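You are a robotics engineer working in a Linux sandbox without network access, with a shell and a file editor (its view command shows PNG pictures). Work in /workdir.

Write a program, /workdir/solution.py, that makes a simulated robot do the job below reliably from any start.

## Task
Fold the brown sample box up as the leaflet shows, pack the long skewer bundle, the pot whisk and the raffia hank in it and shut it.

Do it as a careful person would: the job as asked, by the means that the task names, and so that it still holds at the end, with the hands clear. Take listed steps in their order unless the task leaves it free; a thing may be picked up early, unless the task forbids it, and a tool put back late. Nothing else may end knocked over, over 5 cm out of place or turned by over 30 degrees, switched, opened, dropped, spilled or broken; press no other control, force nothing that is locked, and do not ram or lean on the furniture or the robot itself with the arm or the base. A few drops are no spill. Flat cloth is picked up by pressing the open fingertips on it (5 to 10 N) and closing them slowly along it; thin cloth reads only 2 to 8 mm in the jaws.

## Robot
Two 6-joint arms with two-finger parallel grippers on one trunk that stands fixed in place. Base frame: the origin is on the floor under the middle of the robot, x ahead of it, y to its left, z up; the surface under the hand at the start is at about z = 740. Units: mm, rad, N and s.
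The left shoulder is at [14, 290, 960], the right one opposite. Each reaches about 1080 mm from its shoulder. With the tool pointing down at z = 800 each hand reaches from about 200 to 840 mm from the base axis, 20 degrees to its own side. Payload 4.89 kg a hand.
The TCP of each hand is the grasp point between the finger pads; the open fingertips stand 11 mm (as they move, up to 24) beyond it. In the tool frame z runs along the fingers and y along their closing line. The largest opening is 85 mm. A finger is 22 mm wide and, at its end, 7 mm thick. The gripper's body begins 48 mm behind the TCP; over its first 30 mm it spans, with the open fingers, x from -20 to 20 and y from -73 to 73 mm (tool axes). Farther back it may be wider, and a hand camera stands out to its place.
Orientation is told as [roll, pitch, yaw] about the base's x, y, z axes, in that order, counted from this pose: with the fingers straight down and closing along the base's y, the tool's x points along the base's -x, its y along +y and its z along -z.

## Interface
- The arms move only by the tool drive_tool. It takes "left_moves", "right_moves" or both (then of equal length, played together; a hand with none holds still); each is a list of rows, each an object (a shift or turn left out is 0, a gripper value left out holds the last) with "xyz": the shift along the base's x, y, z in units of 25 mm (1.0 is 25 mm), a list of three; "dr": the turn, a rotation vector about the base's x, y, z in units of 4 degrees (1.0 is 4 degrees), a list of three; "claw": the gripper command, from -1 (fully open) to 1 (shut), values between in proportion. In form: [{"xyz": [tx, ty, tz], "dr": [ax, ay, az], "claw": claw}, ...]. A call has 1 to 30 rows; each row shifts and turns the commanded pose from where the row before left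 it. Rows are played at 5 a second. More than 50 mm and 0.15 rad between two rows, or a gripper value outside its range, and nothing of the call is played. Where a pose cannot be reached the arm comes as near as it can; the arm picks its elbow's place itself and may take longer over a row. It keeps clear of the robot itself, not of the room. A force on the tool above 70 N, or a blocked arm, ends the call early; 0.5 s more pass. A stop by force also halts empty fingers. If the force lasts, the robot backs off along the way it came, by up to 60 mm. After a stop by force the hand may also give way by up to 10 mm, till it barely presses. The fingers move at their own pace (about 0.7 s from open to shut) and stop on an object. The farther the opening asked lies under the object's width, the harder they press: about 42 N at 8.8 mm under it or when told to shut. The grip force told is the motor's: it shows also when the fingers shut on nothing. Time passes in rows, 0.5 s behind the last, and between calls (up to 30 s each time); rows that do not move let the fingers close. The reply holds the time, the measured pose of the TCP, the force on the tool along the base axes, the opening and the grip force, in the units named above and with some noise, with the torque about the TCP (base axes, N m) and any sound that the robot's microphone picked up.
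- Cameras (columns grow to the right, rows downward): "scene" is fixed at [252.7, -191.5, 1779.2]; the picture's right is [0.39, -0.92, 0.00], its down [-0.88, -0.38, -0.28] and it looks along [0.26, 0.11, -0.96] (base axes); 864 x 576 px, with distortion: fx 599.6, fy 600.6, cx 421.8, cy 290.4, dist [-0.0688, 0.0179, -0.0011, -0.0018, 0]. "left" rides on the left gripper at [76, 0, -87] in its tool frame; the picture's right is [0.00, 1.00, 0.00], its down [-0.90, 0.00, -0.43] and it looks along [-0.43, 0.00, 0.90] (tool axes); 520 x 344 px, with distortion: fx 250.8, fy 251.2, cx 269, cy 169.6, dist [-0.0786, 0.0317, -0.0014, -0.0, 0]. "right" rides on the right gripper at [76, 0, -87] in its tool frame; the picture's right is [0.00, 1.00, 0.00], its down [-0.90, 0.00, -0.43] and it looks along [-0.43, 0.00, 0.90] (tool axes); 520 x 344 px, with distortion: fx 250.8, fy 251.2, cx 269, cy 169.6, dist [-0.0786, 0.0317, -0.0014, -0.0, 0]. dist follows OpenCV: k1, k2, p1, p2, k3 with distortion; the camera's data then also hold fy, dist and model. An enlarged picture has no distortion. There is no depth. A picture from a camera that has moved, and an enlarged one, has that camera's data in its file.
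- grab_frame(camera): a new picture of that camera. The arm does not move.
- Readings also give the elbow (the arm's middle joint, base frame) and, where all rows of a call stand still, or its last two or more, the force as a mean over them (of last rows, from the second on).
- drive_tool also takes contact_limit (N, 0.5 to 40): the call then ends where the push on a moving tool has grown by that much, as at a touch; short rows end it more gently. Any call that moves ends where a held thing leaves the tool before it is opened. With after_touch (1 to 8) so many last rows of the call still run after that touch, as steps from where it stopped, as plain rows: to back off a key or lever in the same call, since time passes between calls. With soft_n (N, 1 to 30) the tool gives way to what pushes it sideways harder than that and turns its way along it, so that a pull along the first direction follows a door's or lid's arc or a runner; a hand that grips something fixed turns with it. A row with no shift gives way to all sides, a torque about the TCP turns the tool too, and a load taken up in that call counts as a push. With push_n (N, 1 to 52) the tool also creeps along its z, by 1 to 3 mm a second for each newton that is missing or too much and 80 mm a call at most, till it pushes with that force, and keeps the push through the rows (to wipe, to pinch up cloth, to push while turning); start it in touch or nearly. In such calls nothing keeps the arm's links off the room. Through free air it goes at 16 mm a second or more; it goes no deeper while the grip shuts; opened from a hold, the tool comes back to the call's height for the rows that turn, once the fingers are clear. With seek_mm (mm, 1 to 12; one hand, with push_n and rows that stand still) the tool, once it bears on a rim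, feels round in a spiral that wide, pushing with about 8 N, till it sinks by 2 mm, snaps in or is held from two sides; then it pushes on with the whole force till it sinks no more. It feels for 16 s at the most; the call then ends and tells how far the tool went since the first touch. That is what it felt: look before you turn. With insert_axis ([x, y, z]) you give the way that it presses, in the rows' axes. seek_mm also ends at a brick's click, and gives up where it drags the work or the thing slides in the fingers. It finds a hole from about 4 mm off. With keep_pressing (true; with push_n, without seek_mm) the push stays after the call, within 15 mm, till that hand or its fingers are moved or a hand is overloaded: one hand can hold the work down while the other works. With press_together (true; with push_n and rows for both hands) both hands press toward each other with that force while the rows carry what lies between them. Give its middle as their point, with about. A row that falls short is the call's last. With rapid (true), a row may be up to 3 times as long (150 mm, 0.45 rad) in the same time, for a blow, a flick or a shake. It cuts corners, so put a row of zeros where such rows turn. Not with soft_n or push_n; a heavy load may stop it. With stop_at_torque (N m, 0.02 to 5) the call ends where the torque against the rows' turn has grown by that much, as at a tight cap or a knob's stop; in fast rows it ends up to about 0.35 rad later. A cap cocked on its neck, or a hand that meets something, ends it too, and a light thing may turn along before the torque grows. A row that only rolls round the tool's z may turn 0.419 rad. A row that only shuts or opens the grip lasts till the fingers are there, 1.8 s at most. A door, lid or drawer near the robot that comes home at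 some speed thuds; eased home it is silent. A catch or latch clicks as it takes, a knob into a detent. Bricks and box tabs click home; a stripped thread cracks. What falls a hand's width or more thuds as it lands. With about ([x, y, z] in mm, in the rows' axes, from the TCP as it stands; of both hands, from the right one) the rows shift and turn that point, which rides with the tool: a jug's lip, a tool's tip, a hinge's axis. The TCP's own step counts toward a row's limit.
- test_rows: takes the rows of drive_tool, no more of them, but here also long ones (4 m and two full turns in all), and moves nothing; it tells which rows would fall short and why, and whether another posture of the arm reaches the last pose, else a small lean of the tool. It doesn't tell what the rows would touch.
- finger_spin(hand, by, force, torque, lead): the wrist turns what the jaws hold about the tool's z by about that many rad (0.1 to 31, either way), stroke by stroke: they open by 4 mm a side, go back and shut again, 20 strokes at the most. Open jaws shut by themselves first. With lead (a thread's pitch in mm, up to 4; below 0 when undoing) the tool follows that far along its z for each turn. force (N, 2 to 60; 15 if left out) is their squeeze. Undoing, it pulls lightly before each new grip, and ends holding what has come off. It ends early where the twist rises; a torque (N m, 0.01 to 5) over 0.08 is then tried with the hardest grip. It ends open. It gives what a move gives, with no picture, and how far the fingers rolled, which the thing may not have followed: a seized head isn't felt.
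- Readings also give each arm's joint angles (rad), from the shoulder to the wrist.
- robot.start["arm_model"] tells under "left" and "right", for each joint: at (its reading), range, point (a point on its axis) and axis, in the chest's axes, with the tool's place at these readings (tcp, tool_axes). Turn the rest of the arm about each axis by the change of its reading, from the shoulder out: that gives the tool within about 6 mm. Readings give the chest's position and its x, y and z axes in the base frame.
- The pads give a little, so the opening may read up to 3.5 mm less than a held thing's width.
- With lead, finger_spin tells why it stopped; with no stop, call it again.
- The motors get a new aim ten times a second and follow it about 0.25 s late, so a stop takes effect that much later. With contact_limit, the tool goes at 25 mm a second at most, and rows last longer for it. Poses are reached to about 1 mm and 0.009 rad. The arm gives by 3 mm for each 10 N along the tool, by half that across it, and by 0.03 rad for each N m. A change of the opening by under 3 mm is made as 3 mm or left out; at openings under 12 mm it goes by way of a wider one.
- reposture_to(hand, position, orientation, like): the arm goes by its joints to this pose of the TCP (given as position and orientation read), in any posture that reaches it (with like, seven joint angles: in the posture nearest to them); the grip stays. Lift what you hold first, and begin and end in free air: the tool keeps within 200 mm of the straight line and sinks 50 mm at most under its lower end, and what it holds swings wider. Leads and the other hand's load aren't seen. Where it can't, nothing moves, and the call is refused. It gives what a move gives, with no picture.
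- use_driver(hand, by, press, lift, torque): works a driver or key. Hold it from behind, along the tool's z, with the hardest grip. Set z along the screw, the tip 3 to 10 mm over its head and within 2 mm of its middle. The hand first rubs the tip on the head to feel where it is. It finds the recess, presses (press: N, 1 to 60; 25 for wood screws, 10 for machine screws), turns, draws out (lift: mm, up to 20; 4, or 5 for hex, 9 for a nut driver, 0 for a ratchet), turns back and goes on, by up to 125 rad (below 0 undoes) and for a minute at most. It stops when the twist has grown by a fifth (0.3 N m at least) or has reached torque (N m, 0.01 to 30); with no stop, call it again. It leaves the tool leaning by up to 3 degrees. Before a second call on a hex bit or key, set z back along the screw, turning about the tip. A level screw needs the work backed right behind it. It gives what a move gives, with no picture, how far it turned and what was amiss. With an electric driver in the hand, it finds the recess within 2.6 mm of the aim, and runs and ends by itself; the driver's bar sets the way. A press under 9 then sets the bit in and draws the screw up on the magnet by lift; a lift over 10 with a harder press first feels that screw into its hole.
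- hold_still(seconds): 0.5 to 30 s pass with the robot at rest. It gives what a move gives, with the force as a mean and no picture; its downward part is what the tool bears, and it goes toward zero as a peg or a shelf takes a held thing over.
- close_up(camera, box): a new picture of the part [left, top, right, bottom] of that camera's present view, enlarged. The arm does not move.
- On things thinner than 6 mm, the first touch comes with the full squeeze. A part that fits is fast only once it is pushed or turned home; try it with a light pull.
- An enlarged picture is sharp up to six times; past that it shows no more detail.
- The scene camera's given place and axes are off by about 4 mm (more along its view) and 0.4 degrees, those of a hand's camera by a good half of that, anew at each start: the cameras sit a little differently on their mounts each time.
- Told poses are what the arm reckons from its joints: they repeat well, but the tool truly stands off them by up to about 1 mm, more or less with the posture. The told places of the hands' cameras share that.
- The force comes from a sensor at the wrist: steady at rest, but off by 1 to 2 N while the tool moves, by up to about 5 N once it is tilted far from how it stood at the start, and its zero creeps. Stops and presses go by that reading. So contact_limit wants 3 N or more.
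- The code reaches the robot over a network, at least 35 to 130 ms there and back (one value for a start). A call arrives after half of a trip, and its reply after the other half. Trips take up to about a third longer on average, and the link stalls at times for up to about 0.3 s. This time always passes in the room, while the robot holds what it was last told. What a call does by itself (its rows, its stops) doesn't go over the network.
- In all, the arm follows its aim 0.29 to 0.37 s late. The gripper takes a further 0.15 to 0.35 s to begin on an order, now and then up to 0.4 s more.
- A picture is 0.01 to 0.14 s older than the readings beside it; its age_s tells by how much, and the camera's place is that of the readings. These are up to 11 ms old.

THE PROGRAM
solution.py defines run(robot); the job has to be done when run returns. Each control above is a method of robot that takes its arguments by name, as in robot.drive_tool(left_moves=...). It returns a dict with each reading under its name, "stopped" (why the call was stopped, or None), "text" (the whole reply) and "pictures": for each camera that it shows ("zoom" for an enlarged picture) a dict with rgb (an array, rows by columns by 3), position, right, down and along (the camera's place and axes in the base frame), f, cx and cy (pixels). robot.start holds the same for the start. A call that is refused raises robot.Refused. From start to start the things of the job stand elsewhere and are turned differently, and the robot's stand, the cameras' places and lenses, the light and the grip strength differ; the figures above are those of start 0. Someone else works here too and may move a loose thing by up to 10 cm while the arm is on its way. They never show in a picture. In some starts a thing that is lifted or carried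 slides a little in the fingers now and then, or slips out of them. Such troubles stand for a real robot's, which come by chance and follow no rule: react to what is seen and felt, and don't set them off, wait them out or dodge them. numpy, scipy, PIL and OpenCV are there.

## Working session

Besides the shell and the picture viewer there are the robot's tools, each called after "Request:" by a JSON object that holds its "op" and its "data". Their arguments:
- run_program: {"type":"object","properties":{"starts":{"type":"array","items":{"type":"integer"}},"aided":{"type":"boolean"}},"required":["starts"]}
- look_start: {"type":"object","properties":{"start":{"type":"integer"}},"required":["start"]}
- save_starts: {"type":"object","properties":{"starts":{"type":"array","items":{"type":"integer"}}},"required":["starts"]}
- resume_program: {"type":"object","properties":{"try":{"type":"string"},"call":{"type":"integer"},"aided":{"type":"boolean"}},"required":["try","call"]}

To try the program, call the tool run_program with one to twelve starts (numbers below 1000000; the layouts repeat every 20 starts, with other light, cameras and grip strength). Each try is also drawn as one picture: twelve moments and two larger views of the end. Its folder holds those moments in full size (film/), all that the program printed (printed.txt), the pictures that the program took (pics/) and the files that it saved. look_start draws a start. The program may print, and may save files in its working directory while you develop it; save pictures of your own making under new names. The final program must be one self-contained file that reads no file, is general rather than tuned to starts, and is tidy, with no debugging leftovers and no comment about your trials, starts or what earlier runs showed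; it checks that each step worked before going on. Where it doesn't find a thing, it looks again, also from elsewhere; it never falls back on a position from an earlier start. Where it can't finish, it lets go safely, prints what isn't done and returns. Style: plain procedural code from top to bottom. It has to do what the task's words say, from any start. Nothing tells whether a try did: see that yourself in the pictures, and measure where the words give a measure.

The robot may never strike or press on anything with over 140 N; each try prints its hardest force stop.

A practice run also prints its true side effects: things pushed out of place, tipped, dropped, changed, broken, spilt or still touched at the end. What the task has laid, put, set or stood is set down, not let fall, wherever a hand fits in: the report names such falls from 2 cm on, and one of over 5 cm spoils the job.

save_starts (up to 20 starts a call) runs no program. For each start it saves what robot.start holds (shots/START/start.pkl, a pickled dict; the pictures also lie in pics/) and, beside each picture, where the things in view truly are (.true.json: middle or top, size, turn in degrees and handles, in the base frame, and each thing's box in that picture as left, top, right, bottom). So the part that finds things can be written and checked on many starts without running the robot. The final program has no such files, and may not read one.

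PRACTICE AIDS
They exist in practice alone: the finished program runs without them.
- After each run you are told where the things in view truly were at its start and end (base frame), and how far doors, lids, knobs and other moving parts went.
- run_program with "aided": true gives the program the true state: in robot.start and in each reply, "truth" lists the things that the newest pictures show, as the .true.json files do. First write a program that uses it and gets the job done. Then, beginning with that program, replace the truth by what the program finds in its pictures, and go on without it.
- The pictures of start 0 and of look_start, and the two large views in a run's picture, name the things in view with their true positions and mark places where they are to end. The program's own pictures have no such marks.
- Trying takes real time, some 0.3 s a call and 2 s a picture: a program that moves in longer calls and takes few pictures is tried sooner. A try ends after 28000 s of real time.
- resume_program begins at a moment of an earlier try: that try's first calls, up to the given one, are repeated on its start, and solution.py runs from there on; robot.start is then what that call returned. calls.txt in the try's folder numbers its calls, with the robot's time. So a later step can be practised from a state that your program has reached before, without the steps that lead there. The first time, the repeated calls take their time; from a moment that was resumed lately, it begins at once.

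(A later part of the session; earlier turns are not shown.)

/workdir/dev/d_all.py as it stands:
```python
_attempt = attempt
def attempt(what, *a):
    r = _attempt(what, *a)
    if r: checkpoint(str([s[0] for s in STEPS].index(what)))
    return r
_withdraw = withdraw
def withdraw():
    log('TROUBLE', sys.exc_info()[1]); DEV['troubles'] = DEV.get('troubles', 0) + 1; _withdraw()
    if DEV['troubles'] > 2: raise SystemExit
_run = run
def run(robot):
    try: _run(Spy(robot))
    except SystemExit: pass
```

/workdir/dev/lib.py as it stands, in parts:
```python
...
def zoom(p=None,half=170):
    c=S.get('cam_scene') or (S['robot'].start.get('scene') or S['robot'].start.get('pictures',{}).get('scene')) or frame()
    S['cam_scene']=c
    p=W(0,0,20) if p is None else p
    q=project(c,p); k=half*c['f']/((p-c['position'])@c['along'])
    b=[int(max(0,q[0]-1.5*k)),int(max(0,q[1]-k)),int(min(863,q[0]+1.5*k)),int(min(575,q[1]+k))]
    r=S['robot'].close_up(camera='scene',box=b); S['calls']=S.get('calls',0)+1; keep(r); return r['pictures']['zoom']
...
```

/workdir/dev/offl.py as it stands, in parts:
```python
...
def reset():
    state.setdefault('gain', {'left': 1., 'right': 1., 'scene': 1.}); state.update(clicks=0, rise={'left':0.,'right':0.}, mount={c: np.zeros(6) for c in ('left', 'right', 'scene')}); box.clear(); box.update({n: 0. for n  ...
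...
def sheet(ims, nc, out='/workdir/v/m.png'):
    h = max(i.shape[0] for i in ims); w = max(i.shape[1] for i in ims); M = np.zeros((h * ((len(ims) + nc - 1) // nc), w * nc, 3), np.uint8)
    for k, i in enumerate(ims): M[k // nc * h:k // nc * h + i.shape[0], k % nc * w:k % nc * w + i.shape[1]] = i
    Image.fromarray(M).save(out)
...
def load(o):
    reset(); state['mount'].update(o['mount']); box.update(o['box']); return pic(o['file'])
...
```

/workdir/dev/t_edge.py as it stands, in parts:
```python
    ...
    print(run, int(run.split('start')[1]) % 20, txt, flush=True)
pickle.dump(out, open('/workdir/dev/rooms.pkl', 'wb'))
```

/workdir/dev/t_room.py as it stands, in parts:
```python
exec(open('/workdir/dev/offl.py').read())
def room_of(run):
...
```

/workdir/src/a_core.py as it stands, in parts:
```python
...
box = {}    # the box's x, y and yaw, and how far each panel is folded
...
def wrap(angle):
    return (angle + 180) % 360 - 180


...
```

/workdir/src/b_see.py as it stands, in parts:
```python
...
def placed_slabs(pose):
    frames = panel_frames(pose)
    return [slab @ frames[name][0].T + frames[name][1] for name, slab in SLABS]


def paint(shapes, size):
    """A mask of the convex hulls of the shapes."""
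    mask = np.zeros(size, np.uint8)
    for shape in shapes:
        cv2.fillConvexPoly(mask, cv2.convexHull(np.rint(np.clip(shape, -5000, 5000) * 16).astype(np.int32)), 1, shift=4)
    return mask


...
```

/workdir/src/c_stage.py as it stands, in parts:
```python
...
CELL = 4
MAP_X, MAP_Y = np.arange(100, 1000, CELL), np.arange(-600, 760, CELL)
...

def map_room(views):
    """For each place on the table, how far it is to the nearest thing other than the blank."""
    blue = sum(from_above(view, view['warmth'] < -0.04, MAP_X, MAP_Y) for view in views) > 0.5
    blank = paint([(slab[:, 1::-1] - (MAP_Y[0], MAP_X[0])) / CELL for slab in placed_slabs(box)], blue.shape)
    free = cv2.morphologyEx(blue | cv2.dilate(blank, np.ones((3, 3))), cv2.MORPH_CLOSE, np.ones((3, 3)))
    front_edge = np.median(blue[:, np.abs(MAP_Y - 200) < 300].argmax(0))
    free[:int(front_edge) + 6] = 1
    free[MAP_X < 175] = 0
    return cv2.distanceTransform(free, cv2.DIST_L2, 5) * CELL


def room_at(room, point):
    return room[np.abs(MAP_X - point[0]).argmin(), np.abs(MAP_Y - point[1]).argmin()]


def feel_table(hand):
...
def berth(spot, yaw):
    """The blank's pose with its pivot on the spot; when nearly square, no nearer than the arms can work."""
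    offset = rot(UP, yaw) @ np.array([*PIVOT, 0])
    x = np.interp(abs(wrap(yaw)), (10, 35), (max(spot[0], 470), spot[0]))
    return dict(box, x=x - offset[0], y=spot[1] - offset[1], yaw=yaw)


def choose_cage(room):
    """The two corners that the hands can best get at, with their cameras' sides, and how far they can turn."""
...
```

```bash
cd /workdir && python3 - <<'EOF'
import re
p='src/c_stage.py'; s=open(p).read()
old=s[s.index("def map_room(views):"):s.index("def room_at(")]
new='''def map_room(views):
    """For each place on the table, how far it is to the nearest thing other than the blank.

    The open air between the table's front edge and the robot counts as free.
    """
    blue = sum(from_above(view, view['warmth'] < -0.11, MAP_X, MAP_Y) for view in views) > 0.5
    blank = paint([(slab[:, 1::-1] - (MAP_Y[0], MAP_X[0])) / CELL for slab in placed_slabs(box)], blue.shape)
    free = cv2.morphologyEx(blue | cv2.dilate(blank, np.ones((3, 3))), cv2.MORPH_CLOSE, np.ones((3, 3)))
    off_table = (free[:, np.abs(MAP_Y - 200) < 300].mean(1) < 0.65) & (MAP_X < 450)
    free[MAP_X < MAP_X[off_table].max(initial=0) + 24] = 1
    free[MAP_X < 175] = 0
    return cv2.distanceTransform(free, cv2.DIST_L2, 5) * CELL


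'''
s=s.replace(old,new); open(p,'w').write(s)
EOF
cat > dev/t_stage.py <<'EOF'
exec(open('/workdir/dev/offl.py').read())
R = pickle.load(open('/workdir/dev/rooms.pkl', 'rb'))
_fa = from_above
def from_above(view, image, xs, ys, height=0.): return image.astype(np.float32)
def spot_of(room):
    x, y = np.meshgrid(MAP_X, MAP_Y, indexing='ij')
    merit = np.minimum(room, 255) - 0.1 * np.hypot(x - 520, y - 206) - 1000 * ((x > 520) | (np.abs(y - 230) > 70))
    return x.flat[merit.argmax()], y.flat[merit.argmax()]
def sim(room, spot, yaw):
    box.update(berth(spot, yaw)); box.update(berth(spot, yaw)); n = 0; least = 1e9
    for _ in range(10):
        box.update(berth(spot, box['yaw']))
        if abs(wrap(box['yaw'])) < 3: return n, least
        try: c, sides, turn = choose_cage(room)
        except Trouble: return 'noroom@%d' % box['yaw'], least
        for a in np.linspace(0, turn, 8):
            p = berth(spot, box['yaw'] + a)
            least = min(least, *[room_at(room, q) for slab in placed_slabs(p) for q in slab])
        box['yaw'] = wrap(box['yaw'] + turn); n += 1
    return 'stuck@%d' % box['yaw'], least
ims = []
for run, (W, b) in R.items():
    reset(); box.update(b); room = map_room([{'warmth': w.astype(np.float32)} for w in W]); spot = spot_of(room)
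    res = [sim(room, spot, y) for y in range(-180, 180, 5)]; bad = [r[0] for r in res if isinstance(r[0], str)]
    print(run, int(run.split('start')[1]) % 20, 'spot', *spot, 'room %.0f' % room_at(room, spot), 'max turns', max([r[0] for r in res if not isinstance(r[0], str)]), 'least %.0f' % min(r[1] for r in res), 'bad', len(bad), sorted(set(bad))[:6])
    a = cv2.applyColorMap(np.clip(room, 0, 255).astype(np.uint8), cv2.COLORMAP_JET)[..., ::-1].copy(); a[room == 0] = 0
    cv2.circle(a, (int((spot[1] - MAP_Y[0]) / CELL), int((spot[0] - MAP_X[0]) / CELL)), 3, (255, 255, 255), -1); a = a[::-1, ::-1].copy(); cv2.putText(a, run[-3:], (5, 20), 0, 0.6, (255, 255, 255)); ims.append(cv2.resize(a, None, fx=0.7, fy=0.7))
sheet(ims, 6)
EOF
python3 dev/t_stage.py
```

```text
049_start101 1 spot 520 204 room 271 max turns 3 least 39 bad 0 []
049_start102 2 spot 520 204 room 256 max turns 3 least 24 bad 0 []
049_start103 3 spot 520 204 room 304 max turns 3 least 72 bad 0 []
049_start104 4 spot 448 192 room 256 max turns 3 least 24 bad 0 []
049_start105 5 spot 428 272 room 255 max turns 3 least 20 bad 0 []
049_start109 9 spot 512 204 room 256 max turns 3 least 24 bad 0 []
049_start112 12 spot 496 240 room 256 max turns 3 least 21 bad 0 []
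049_start118 18 spot 436 204 room 256 max turns 3 least 20 bad 0 []
051_start124 4 spot 452 176 room 255 max turns 3 least 20 bad 0 []
051_start125 5 spot 428 288 room 255 max turns 3 least 18 bad 0 []
051_start126 6 spot 520 204 room 276 max turns 3 least 44 bad 0 []
051_start127 7 spot 520 204 room 268 max turns 3 least 36 bad 0 []
051_start128 8 spot 520 204 room 285 max turns 3 least 52 bad 0 []
051_start130 10 spot 520 204 room 264 max turns 3 least 32 bad 0 []
051_start132 12 spot 496 240 room 256 max turns 3 least 20 bad 0 []
051_start138 18 spot 436 204 room 255 max turns 3 least 20 bad 0 []
054_start123 3 spot 520 204 room 308 max turns 3 least 74 bad 0 []
054_start126 6 spot 520 204 room 276 max turns 3 least 44 bad 0 []
054_start131 11 spot 464 204 room 256 max turns 3 least 24 bad 0 []
054_start133 13 spot 512 204 room 256 max turns 3 least 24 bad 0 []
054_start134 14 spot 476 204 room 256 max turns 3 least 24 bad 0 []
054_start135 15 spot 484 204 room 256 max turns 3 least 20 bad 0 []
054_start136 16 spot 428 196 room 255 max turns 3 least 20 bad 0 []
054_start137 17 spot 520 204 room 287 max turns 3 least 52 bad 0 []
054_start139 19 spot 512 204 room 256 max turns 3 least 24 bad 0 []
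054_start140 0 spot 488 220 room 255 max turns 3 least 20 bad 0 []
055_start201 1 spot 520 204 room 272 max turns 3 least 43 bad 0 []
055_start202 2 spot 520 204 room 260 max turns 3 least 28 bad 0 []
055_start203 3 spot 520 204 room 308 max turns 3 least 74 bad 0 []
055_start204 4 spot 448 184 room 257 max turns 3 least 24 bad 0 []
055_start205 5 spot 428 284 room 255 max turns 3 least 18 bad 0 []
055_start206 6 spot 520 204 room 276 max turns 3 least 44 bad 0 []
055_start207 7 spot 520 204 room 272 max turns 3 least 40 bad 0 []
055_start208 8 spot 520 204 room 288 max turns 3 least 56 bad 0 []
055_start209 9 spot 516 204 room 256 max turns 3 least 20 bad 0 []
055_start210 10 spot 520 204 room 264 max turns 3 least 32 bad 0 []
056_start201 1 spot 520 204 room 271 max turns 3 least 39 bad 0 []
```

View /workdir/v/m.png

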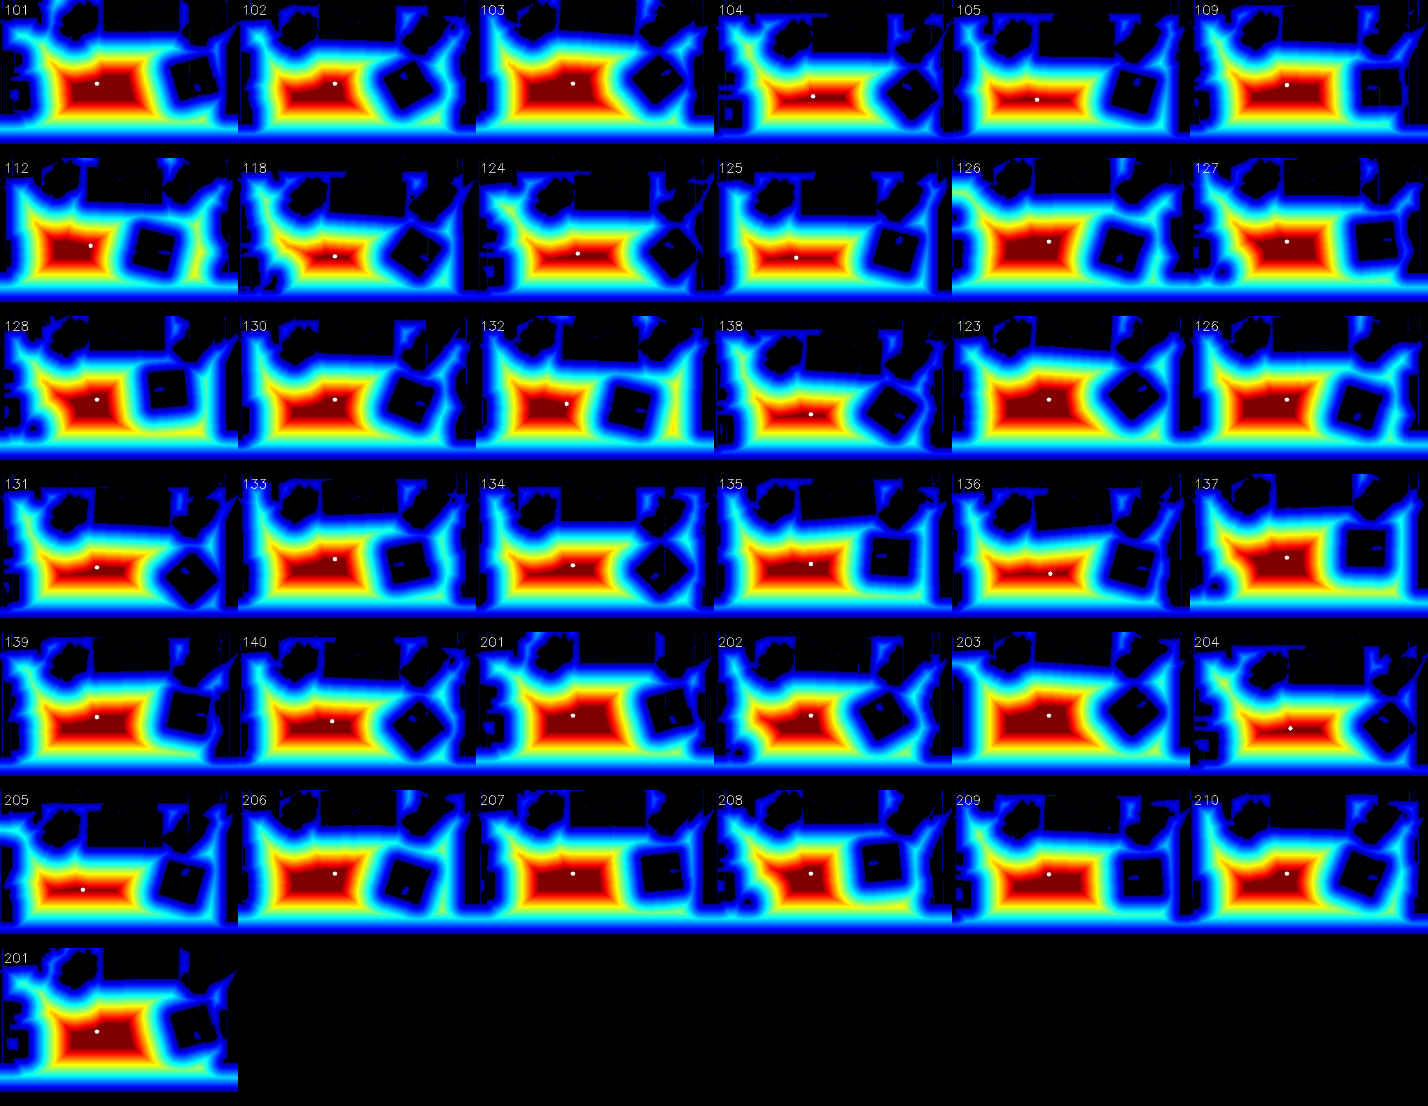

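```bash
cd /workdir; ls v | head -50; ls runs | head -20; ls runs/00*/pics | grep -i zoom | head
```

```text
m.png
m0.png
m1.png
m2.png
m3.png
m4.png
002_start0
003_start0
004_start0
005_start0
006_start0
007_start0
008_start0
009_start0
010_start0
011_start0
012_start0
013_start0
014_start0
015_start0
016_start0
017_start0
018_start0
019_start0
020_start0
021_start0
003_zoom.json
003_zoom.png
004_zoom.json
004_zoom.png
005_zoom.json
005_zoom.png
006_zoom.json
006_zoom.png
007_zoom.json
007_zoom.png
```

```bash
cd /workdir && python3 - <<'EOF'
import glob
from PIL import Image
fs = sorted(glob.glob('runs/00*/pics/*zoom.png'))
for f in fs: print(f, Image.open(f).size)
ims=[Image.open(f).convert('RGB') for f in fs[:12]]
w=360
M=Image.new('RGB',(w*4,260*3))
for i,im in enumerate(ims):
    im.thumbnail((w,260)); M.paste(im,((i%4)*w,(i//4)*260))
M.save('v/m.png')
EOF
```

```text
runs/002_start0/pics/003_zoom.png (864, 576)
runs/002_start0/pics/004_zoom.png (864, 576)
runs/002_start0/pics/005_zoom.png (864, 576)
runs/002_start0/pics/006_zoom.png (864, 576)
runs/002_start0/pics/007_zoom.png (864, 576)
runs/002_start0/pics/008_zoom.png (864, 576)
runs/002_start0/pics/009_zoom.png (864, 576)
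runs/003_start0/pics/022_zoom.png (864, 576)
runs/006_start0/pics/040_zoom.png (520, 347)
runs/006_start0/pics/044_zoom.png (520, 347)
runs/006_start0/pics/047_zoom.png (520, 347)
runs/009_start0/pics/028_zoom.png (864, 576)
runs/009_start0/pics/049_zoom.png (864, 576)
```

View /workdir/v/m.png

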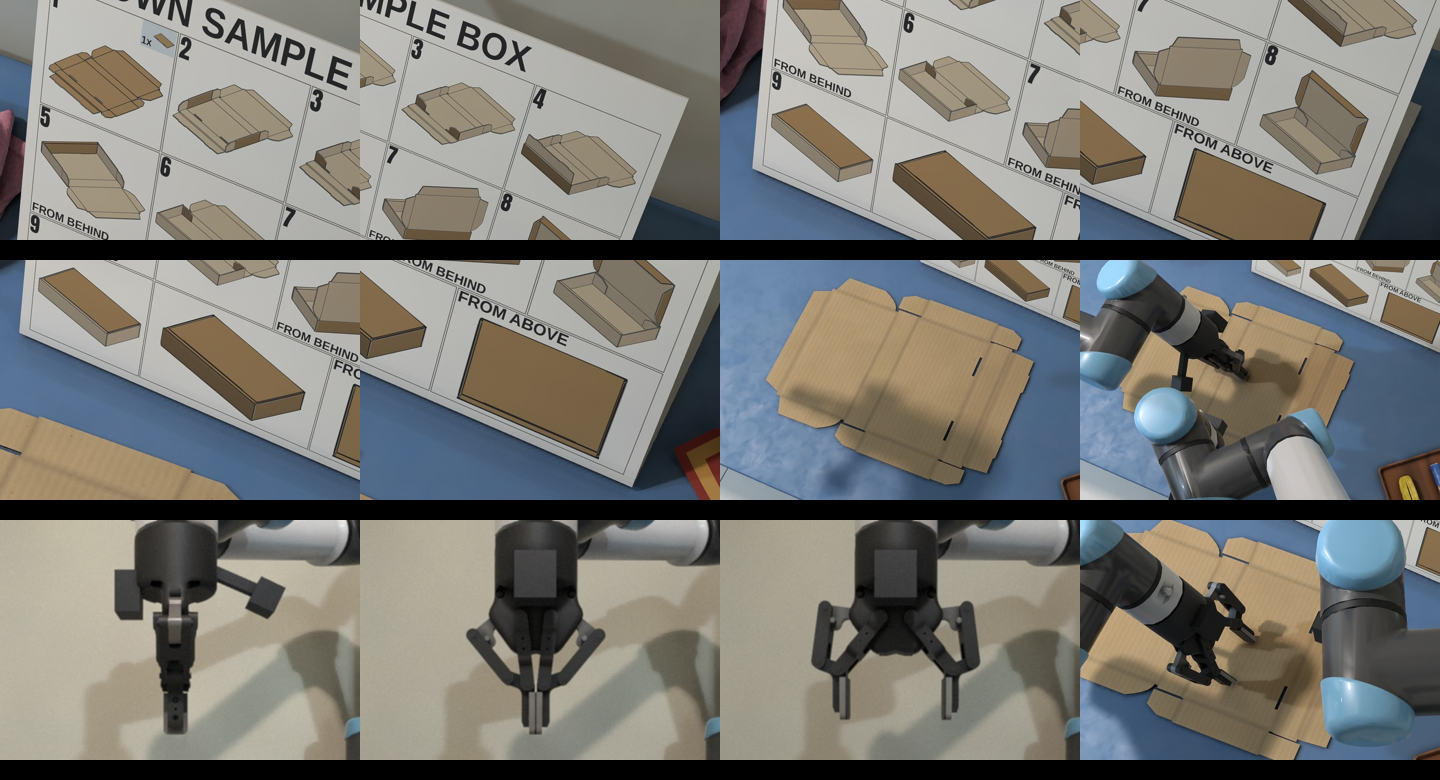

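```bash
cd /workdir && cp -r src src_wings_first
grep -H "checkpoint 5" runs/054_*/log.txt; grep -c SHOVE runs/054_*/log.txt; grep -n "prise" runs/054_start140/log.txt | tail -5 | cut -c1-220; cat dev/clear.py
```

```text
runs/054_start123/log.txt:== checkpoint 5 call 179 t=471.6
runs/054_start126/log.txt:== checkpoint 5 call 180 t=469.8
runs/054_start131/log.txt:== checkpoint 5 call 212 t=517.3
runs/054_start133/log.txt:== checkpoint 5 call 173 t=446.4
runs/054_start134/log.txt:== checkpoint 5 call 169 t=452.4
runs/054_start135/log.txt:== checkpoint 5 call 192 t=517.1
runs/054_start136/log.txt:== checkpoint 5 call 147 t=391.5
runs/054_start137/log.txt:== checkpoint 5 call 171 t=446.9
runs/054_start139/log.txt:== checkpoint 5 call 201 t=517.6
runs/054_start140/log.txt:== checkpoint 5 call 163 t=420.8
runs/054_start123/log.txt:0
runs/054_start126/log.txt:0
runs/054_start131/log.txt:0
runs/054_start133/log.txt:1
runs/054_start134/log.txt:0
runs/054_start135/log.txt:1
runs/054_start136/log.txt:0
runs/054_start137/log.txt:1
runs/054_start139/log.txt:1
runs/054_start140/log.txt:1
193:[190] prise:651 R(-109.8,180.4,8.9) F(0,-0,1) w70.3 |d 3.3,0.3,0.3 NW=22
208:[204] prise:645 L(0.8,238.4,11.8) F(-1,-0,0) w70.3 |d 1.3,-1.8,0.2 
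209:[205] prise:647 L(1.5,226.0,3.5) F(-0,15,1) w72.4/8N |d 1.3,-1.8,0.2 
210:[206] prise:650 L(1.5,214.1,26.8) F(-2,13,6) w72.8/9N |d 1.3,-1.8,0.2 FLA=52
211:[207] prise:651 L(1.3,239.0,9.2) F(-1,-0,-0) w70.3 |d 1.3,-1.8,0.2 FLA=24
def _boxes(w):
    t=reach(w); B=[]
    def add(n,c,h,a=0.):
        B.append((n,np.array(c,float),np.array(h,float),rot((1,0,0),a) if a else np.eye(3)))
    def link(n,a,b,hx,th):
        d=np.subtract(b,a); add(n,(0,(a[0]+b[0])/2,(a[1]+b[1])/2),(hx,np.linalg.norm(d)/2+th,th),math.degrees(math.atan2(d[1],d[0])))
    for s in (-1,1):
        add('pad',(0,s*(w/2+3),t-18.75),(11,3,18.75))
        add('back',(0,s*(w/2+9),t-25),(9,3,18.5))
        link('foll',(s*(w/2+7),t-45),(s*(w/2+23),t-50),13.5,6)
        link('coup',(s*(w/2+23),t-50),(s*(56+6*min(w,60)/60),-63-22*w/85),16,6)
        link('inner',(s*(w/2+7),t-45),(s*13,-78),19,5)
    add('palm',(0,0,-60),(14,26,12)); add('palm',(0,0,-85),(19,62 if w>30 else 45,12))
    add('cam',(78,0,-96),(18,13,19)); add('cam',(50,0,-112),(14,6,9)); add('box',(-41,0,-98),(12,18,22))
    return B
_CY=[('body',-142,-92,37.5),('wrist',-190,-142,40),('wrist',-300,-190,46)]
def _points(w):
    P=[];N=[]
    for n,c,h,R in _boxes(w):
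        g=np.stack(np.meshgrid(*[np.linspace(-x,x,max(2,int(2*x/9)+2)) for x in h]),-1).reshape(-1,3)
        g=g[(np.abs(np.abs(g)-h)<1e-6).sum(1)>=1]; P.append(g@R.T+c); N+=[n]*len(g)
    for n,a,b,r in _CY:
        z,t=np.meshgrid(np.linspace(a,b,int((b-a)/15)+2),np.arange(16)*np.pi/8); P.append(np.c_[r*np.cos(t).ravel(),r*np.sin(t).ravel(),z.ravel()]); N+=[n]*z.size
    return np.vstack(P),np.array(N)
_C={}
def _model(w):
    k=int(round(w/3))
    if k not in _C: _C[k]=(_boxes(min(85,k*3.)),*_points(min(85,k*3.)))
    return _C[k]
def _sdf(Q,boxes):
    best=(1e9,'',0)
    for n,c,h,R in boxes:
        q=np.abs((Q-c)@R)-h; d=np.linalg.norm(np.maximum(q,0),axis=1)+np.minimum(q.max(1),0); i=d.argmin()
        if d[i]<best[0]: best=(d[i],n,i)
    return best
def gap(a,b):
    if np.linalg.norm(a[0]-b[0])>450: return (200,'')
    out=[]
    for x,y in ((a,b),(b,a)):
        _,P,N=_model(x[2]); Q=(P@x[1].T+x[0]-y[0])@y[1]
        d,n,i=_sdf(Q,_model(y[2])[0]); out.append((d,(N[i]+'/'+n) if x is a else n+'/'+N[i]))
        for n,z0,z1,r in _CY:
            q=np.c_[np.hypot(Q[:,0],Q[:,1])-r,np.abs(Q[:,2]-(z0+z1)/2)-(z1-z0)/2]; d=np.linalg.norm(np.maximum(q,0),axis=1)+np.minimum(q.max(1),0); i=d.argmin()
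            out.append((d[i],(N[i]+'/'+n) if x is a else n+'/'+N[i]))
    return min(out)
def floor_gap(a):
    _,P,N=_model(a[2]); z=(P@a[1].T+a[0])[:,2]-740; z[(N=='pad')|(N=='back')]=99; i=z.argmin(); return z[i],N[i]
def check(ends):
    n=len(next(iter(ends.values()))); g=(1e9,''); f=(1e9,'')
    for i in list(range(0,n,2))+[n-1]:
        st={h:(ends[h][i] if h in ends else ((measured(h)[0],)+tuple(S[h][1:]))) for h in HANDS}
        g=min(g,gap(st['left'],st['right']))
        for h in ends: f=min(f,floor_gap(st[h]))
    if g[0]<12: print(f'  hands gap {g[0]:.0f} {g[1]}')
    if f[0]<0: print(f'  floor gap {f[0]:.0f} {f[1]}')
    if g[0]<0: raise SystemExit('hands would collide')
```

```bash
cd /workdir && awk '/checkpoint 7/,/checkpoint 9/' runs/054_start140/log.txt | cut -c1-200; cat dev/d_shove.py | head -30; cat dev/dry.py
```

```text
== checkpoint 7 call 197 t=509.8
[198] hover:438 L(-10.0,320.7,280.4) F(-1,-0,0) w85.0 R(-0.7,127.7,55.2) F(-1,-0,0) w0.0/27N |d -1.3,-0.3,0.4 
  [199] LOCATE True 1.00 at 491.6,155.1,-0.3 err -1.9,0.1,-0.3 
[200] hold_down:619 R(-0.2,127.4,9.0) F(-1,-0,0) w0.0/27N |d 1.9,-0.1,0.3 
[201] keep_pressing:602 R(-0.1,127.6,7.5) F(-6,-10,42) w0.0/27N |d 2.1,-0.1,0.3 
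[202] look:428 L(1.3,222.0,282.7) F(-1,-0,0) w85.0 |d 2.1,-0.1,0.3 
  [203] LOCATE True 1.00 at 492.4,156.8,-0.2 err -1.3,1.8,-0.2 FLA=-3(0)
[204] prise:645 L(0.8,238.4,11.8) F(-1,-0,0) w70.3 |d 1.3,-1.8,0.2 
[205] prise:647 L(1.5,226.0,3.5) F(-0,15,1) w72.4/8N |d 1.3,-1.8,0.2 
[206] prise:650 L(1.5,214.1,26.8) F(-2,13,6) w72.8/9N |d 1.3,-1.8,0.2 FLA=52
[207] prise:651 L(1.3,239.0,9.2) F(-1,-0,-0) w70.3 |d 1.3,-1.8,0.2 FLA=24
[208] fold_over:662 L(1.1,204.9,23.9) F(-2,5,-3) w71.0 |d 1.3,-1.8,0.2 FLA=76
[209] fold_over:665 L(1.8,205.1,20.4) F(-2,3,5) w30.4 |d 1.3,-1.6,0.0 FLA=127
[210] fold_over:667 L(1.1,245.2,46.4) F(-1,-0,-0) w30.1 |d 1.3,-1.6,0.0 FLA=71
[211] look:428 L(1.0,223.3,281.7) F(-1,-0,-0) w84.7 |d 1.3,-1.6,0.0 
  [212] LOCATE True 1.00 at 492.8,157.5,-0.0 err -0.9,2.3,0.1 FLA=75(71)
[213] let_go:626 R(-2.5,125.1,14.8) F(-1,-1,-0) w0.0/28N |d -0.1,-2.5,0.0 
== checkpoint 8 call 213 t=558.3
[214] hover:438 L(-10.4,320.7,279.5) F(-0,-0,-0) w84.7 R(-0.7,-17.6,54.8) F(-1,-1,-0) w0.0/27N |d -0.0,-2.5,0.0 
  [215] LOCATE True 1.00 at 491.0,155.3,-0.4 err -1.8,0.3,-0.4 
[216] hold_down:619 R(-0.1,-17.6,8.1) F(-1,-1,2) w0.0/27N |d 1.8,-0.3,0.4 
[217] keep_pressing:602 R(0.0,-17.6,7.8) F(-4,-2,25) w0.0/27N |d 1.8,-0.3,0.4 
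[218] look:428 L(-0.1,185.5,282.1) F(-1,-0,-0) w84.7 |d 1.8,-0.3,0.4 
  [219] LOCATE True 1.00 at 490.8,156.0,-0.3 err -2.0,1.0,-0.3 BW=1(0) LID=-3(0)
[220] lift_by_flap:847 L(-0.5,247.9,44.2) F(-1,0,-1) w30.1 |d 2.0,-1.0,0.3 
[221] lift_by_flap:848 L(0.6,237.1,13.0) F(1,-5,1) w2.8/32N |d 2.0,-1.0,0.3 FLA=74
[222] lift_by_flap:850 L(0.6,213.1,90.7) F(-1,-2,-1) w2.8/31N |d 2.0,-1.0,0.3 BW=25 LID=3 FLA=71
[223] lift_by_flap:851 L(0.2,205.6,128.1) F(-0,-0,0) w30.1 |d 2.0,-1.0,0.3 BW=17
[224] raise_back:879 L(0.7,205.5,258.0) F(-0,-0,0) w30.1 |d 2.0,-1.0,0.3 
[225] look:428 L(0.7,185.0,281.1) F(-1,-0,-0) w84.7 |d 2.0,-1.0,0.3 
  [226] LOCATE True 1.00 at 491.3,155.5,-0.2 err -1.5,0.5,-0.2 BW=14(17) LID=3(0)
[227] push_back_wall_up:861 L(0.9,278.5,24.7) F(-2,-0,-2) w0.0/30N |d 1.5,-0.5,0.2 
[228] push_back_wall_up:862 L(1.3,76.0,95.4) F(-1,1,-1) w0.0/27N |d 1.6,-0.2,0.2 BW=86 LID=9
[229] raise_back:877 L(1.1,257.4,87.7) F(-2,0,-2) w0.0/30N |d 1.5,-0.3,0.2 BW=36
[230] raise_back:879 L(1.0,257.1,217.9) F(-2,0,-2) w0.0/30N |d 1.5,-0.3,0.2 
[231] look:428 L(1.7,185.5,281.7) F(-1,-0,-0) w84.7 |d 1.5,-0.1,0.1 
  [232] LOCATE True 1.00 at 491.6,154.8,-0.2 err -1.2,-0.6,-0.1 BW=33(36) LID=4(1)
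[233] let_go:626 R(-2.2,-17.2,26.0) F(-1,-0,-1) w0.0/28N |d 0.6,0.2,0.2 
== checkpoint 9 call 233 t=619.3
exec(open('/workdir/dev/d_all.py').read())
_att2 = attempt
def attempt(what, *a):
    r = _att2(what, *a); k = [s[0] for s in STEPS].index(what)
    h = DEV.setdefault('hash', int(abs(state['robot'].start['left_position'][0]) * 10) + int(abs(state['robot'].start['right_position'][1]) * 10))
    if r and h % 2 and k == 1 + h // 2 % 8:
        shift = np.array([(-70, 60, 0), (-85, 0, 0), (0, 85, 0), (-50, 80, 0)][h // 16 % 4], float); old = dict(box)
        log('SHOVE after step', k, shift); travel({'left': aside('left')}); drag_blank(shift); box.update(old); travel({'right': aside('right')})
    return r
_seek = seek_good
def seek_good(name):
    s = _seek(name); h = DEV['hash']
    if h % 2 and not DEV.get('fake' + name):
        DEV['fake' + name] = 1; a = h * 37 + len(name) * 100; log('FAKE SPOT', name); return s[0] + 95 * np.array([cos(a), sin(a), 0]), s[1] + 25
    return s
"""kinematic dry run: prints hand clearances"""
import os; os.chdir('/tmp')
exec(open('/workdir/dev/offl.py').read()); exec(open('/workdir/dev/hook.py').read())
def log(*a): print(' ', where(), *a)
reset(); box.update(x=float(sys.argv[1]) if sys.argv[1:] else 500., y=float(sys.argv[2]) if sys.argv[1:] else 150.); DEV['split'] = False
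FAR = {}; state['berth'] = at(0, 0, 0)
def stretch(h, p, A):
    s = SIDE[h]; w = p - A[:, 2] * 241.8 - (60, 420 * s, 960); r = np.hypot(*w[:2]); a = math.atan2(w[1], w[0]) + s * math.asin(min(1, 133.3 / r))
    e = np.array([math.cos(a), math.sin(a), 0]); n = np.cross(UP, e); a5 = unit(np.cross(A[:, 2], n)); w = w - 100 * a5
    return math.hypot(w @ e, w[2])
class R:
    p = {'left': high_pose('left')[:2], 'right': high_pose('right')[:2]}; t = 0
    def drive_tool(s, **kw):
        r = {'stopped': None, 'text': 'heard: click, click', 't': 0}; s.t += .6
        for h in SIDE:
            p, A = s.p[h]
            for row in kw.get(h + '_moves', []):
                p = p + 25 * np.array(row.get('xyz', (0, 0, 0))); A = cv2.Rodrigues(np.radians(4. * np.array(row.get('dr', (0, 0, 0)))))[0] @ A
                d = stretch(h, p, A)
                if d > 790: k = h[0] + ' ' + where(); FAR[k] = max(FAR.get(k, 0), round(d))
            s.p[h] = p, A
            r.update({h + '_position': p, h + '_orientation': Rotation.from_matrix(A @ TOOL_DOWN).as_euler('xyz'), h + '_contact_force': [0, 0, 40], h + '_opening': 20, h + '_finger_force': 30})
        s.t += .2 * max(len(kw.get(h + '_moves', [])) for h in SIDE)
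        return r
state['robot'] = rb = R(); state['reply'] = rb.drive_tool()
for h in SIDE: state[h] = high_pose(h)
def snap(h): return None
seq = {}
def locate(views, guesses=({},)):
    ks = list(guesses[0])
    if ks:
        k = ks[0]; n = seq[k] = seq.get(k, -1) + 1
        if k == 'front wall': box.update(zip(ks, [(0, 0, 0), (1, 21, 0), (52, 55, 0), (90, 90, 90), (90, 90, 90)][n]))
        elif k == 'back wall': box[k], box['lid'] = [(0, 0), (16, 0), (40, 0), (48, 45), (88, 80), (88, 92)][n]
        elif k.endswith(' ear'): box[k] = 90
        else: box[k] = [0, 75 if k == 'flap' else 95][n]
    return True
def where():
    f = sys._getframe(2); out = []
    while f:
        if f.f_code.co_name not in ('drive', 'move', 'pace', '<module>', 'drive_tool', 'travel'): out.append(f"{f.f_code.co_name}:{f.f_lineno}")
        f = f.f_back
    return '<'.join(o.split(':')[0] for o in out[:3])
done = set()
def spot_good(view, name, place, reach, height=19.):
    if name in done or reach == 21: done.add(name); return at(0, GOODS[name][1], 0), 0
    return None if reach == 130 else (np.array([400, -150, 740.]), 75)
for what, step, *a in STEPS[1:]:
    step(*a)
    if FAR: print(what, FAR); FAR.clear()
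print('time', round(rb.t), '(reach limit 817)')
```

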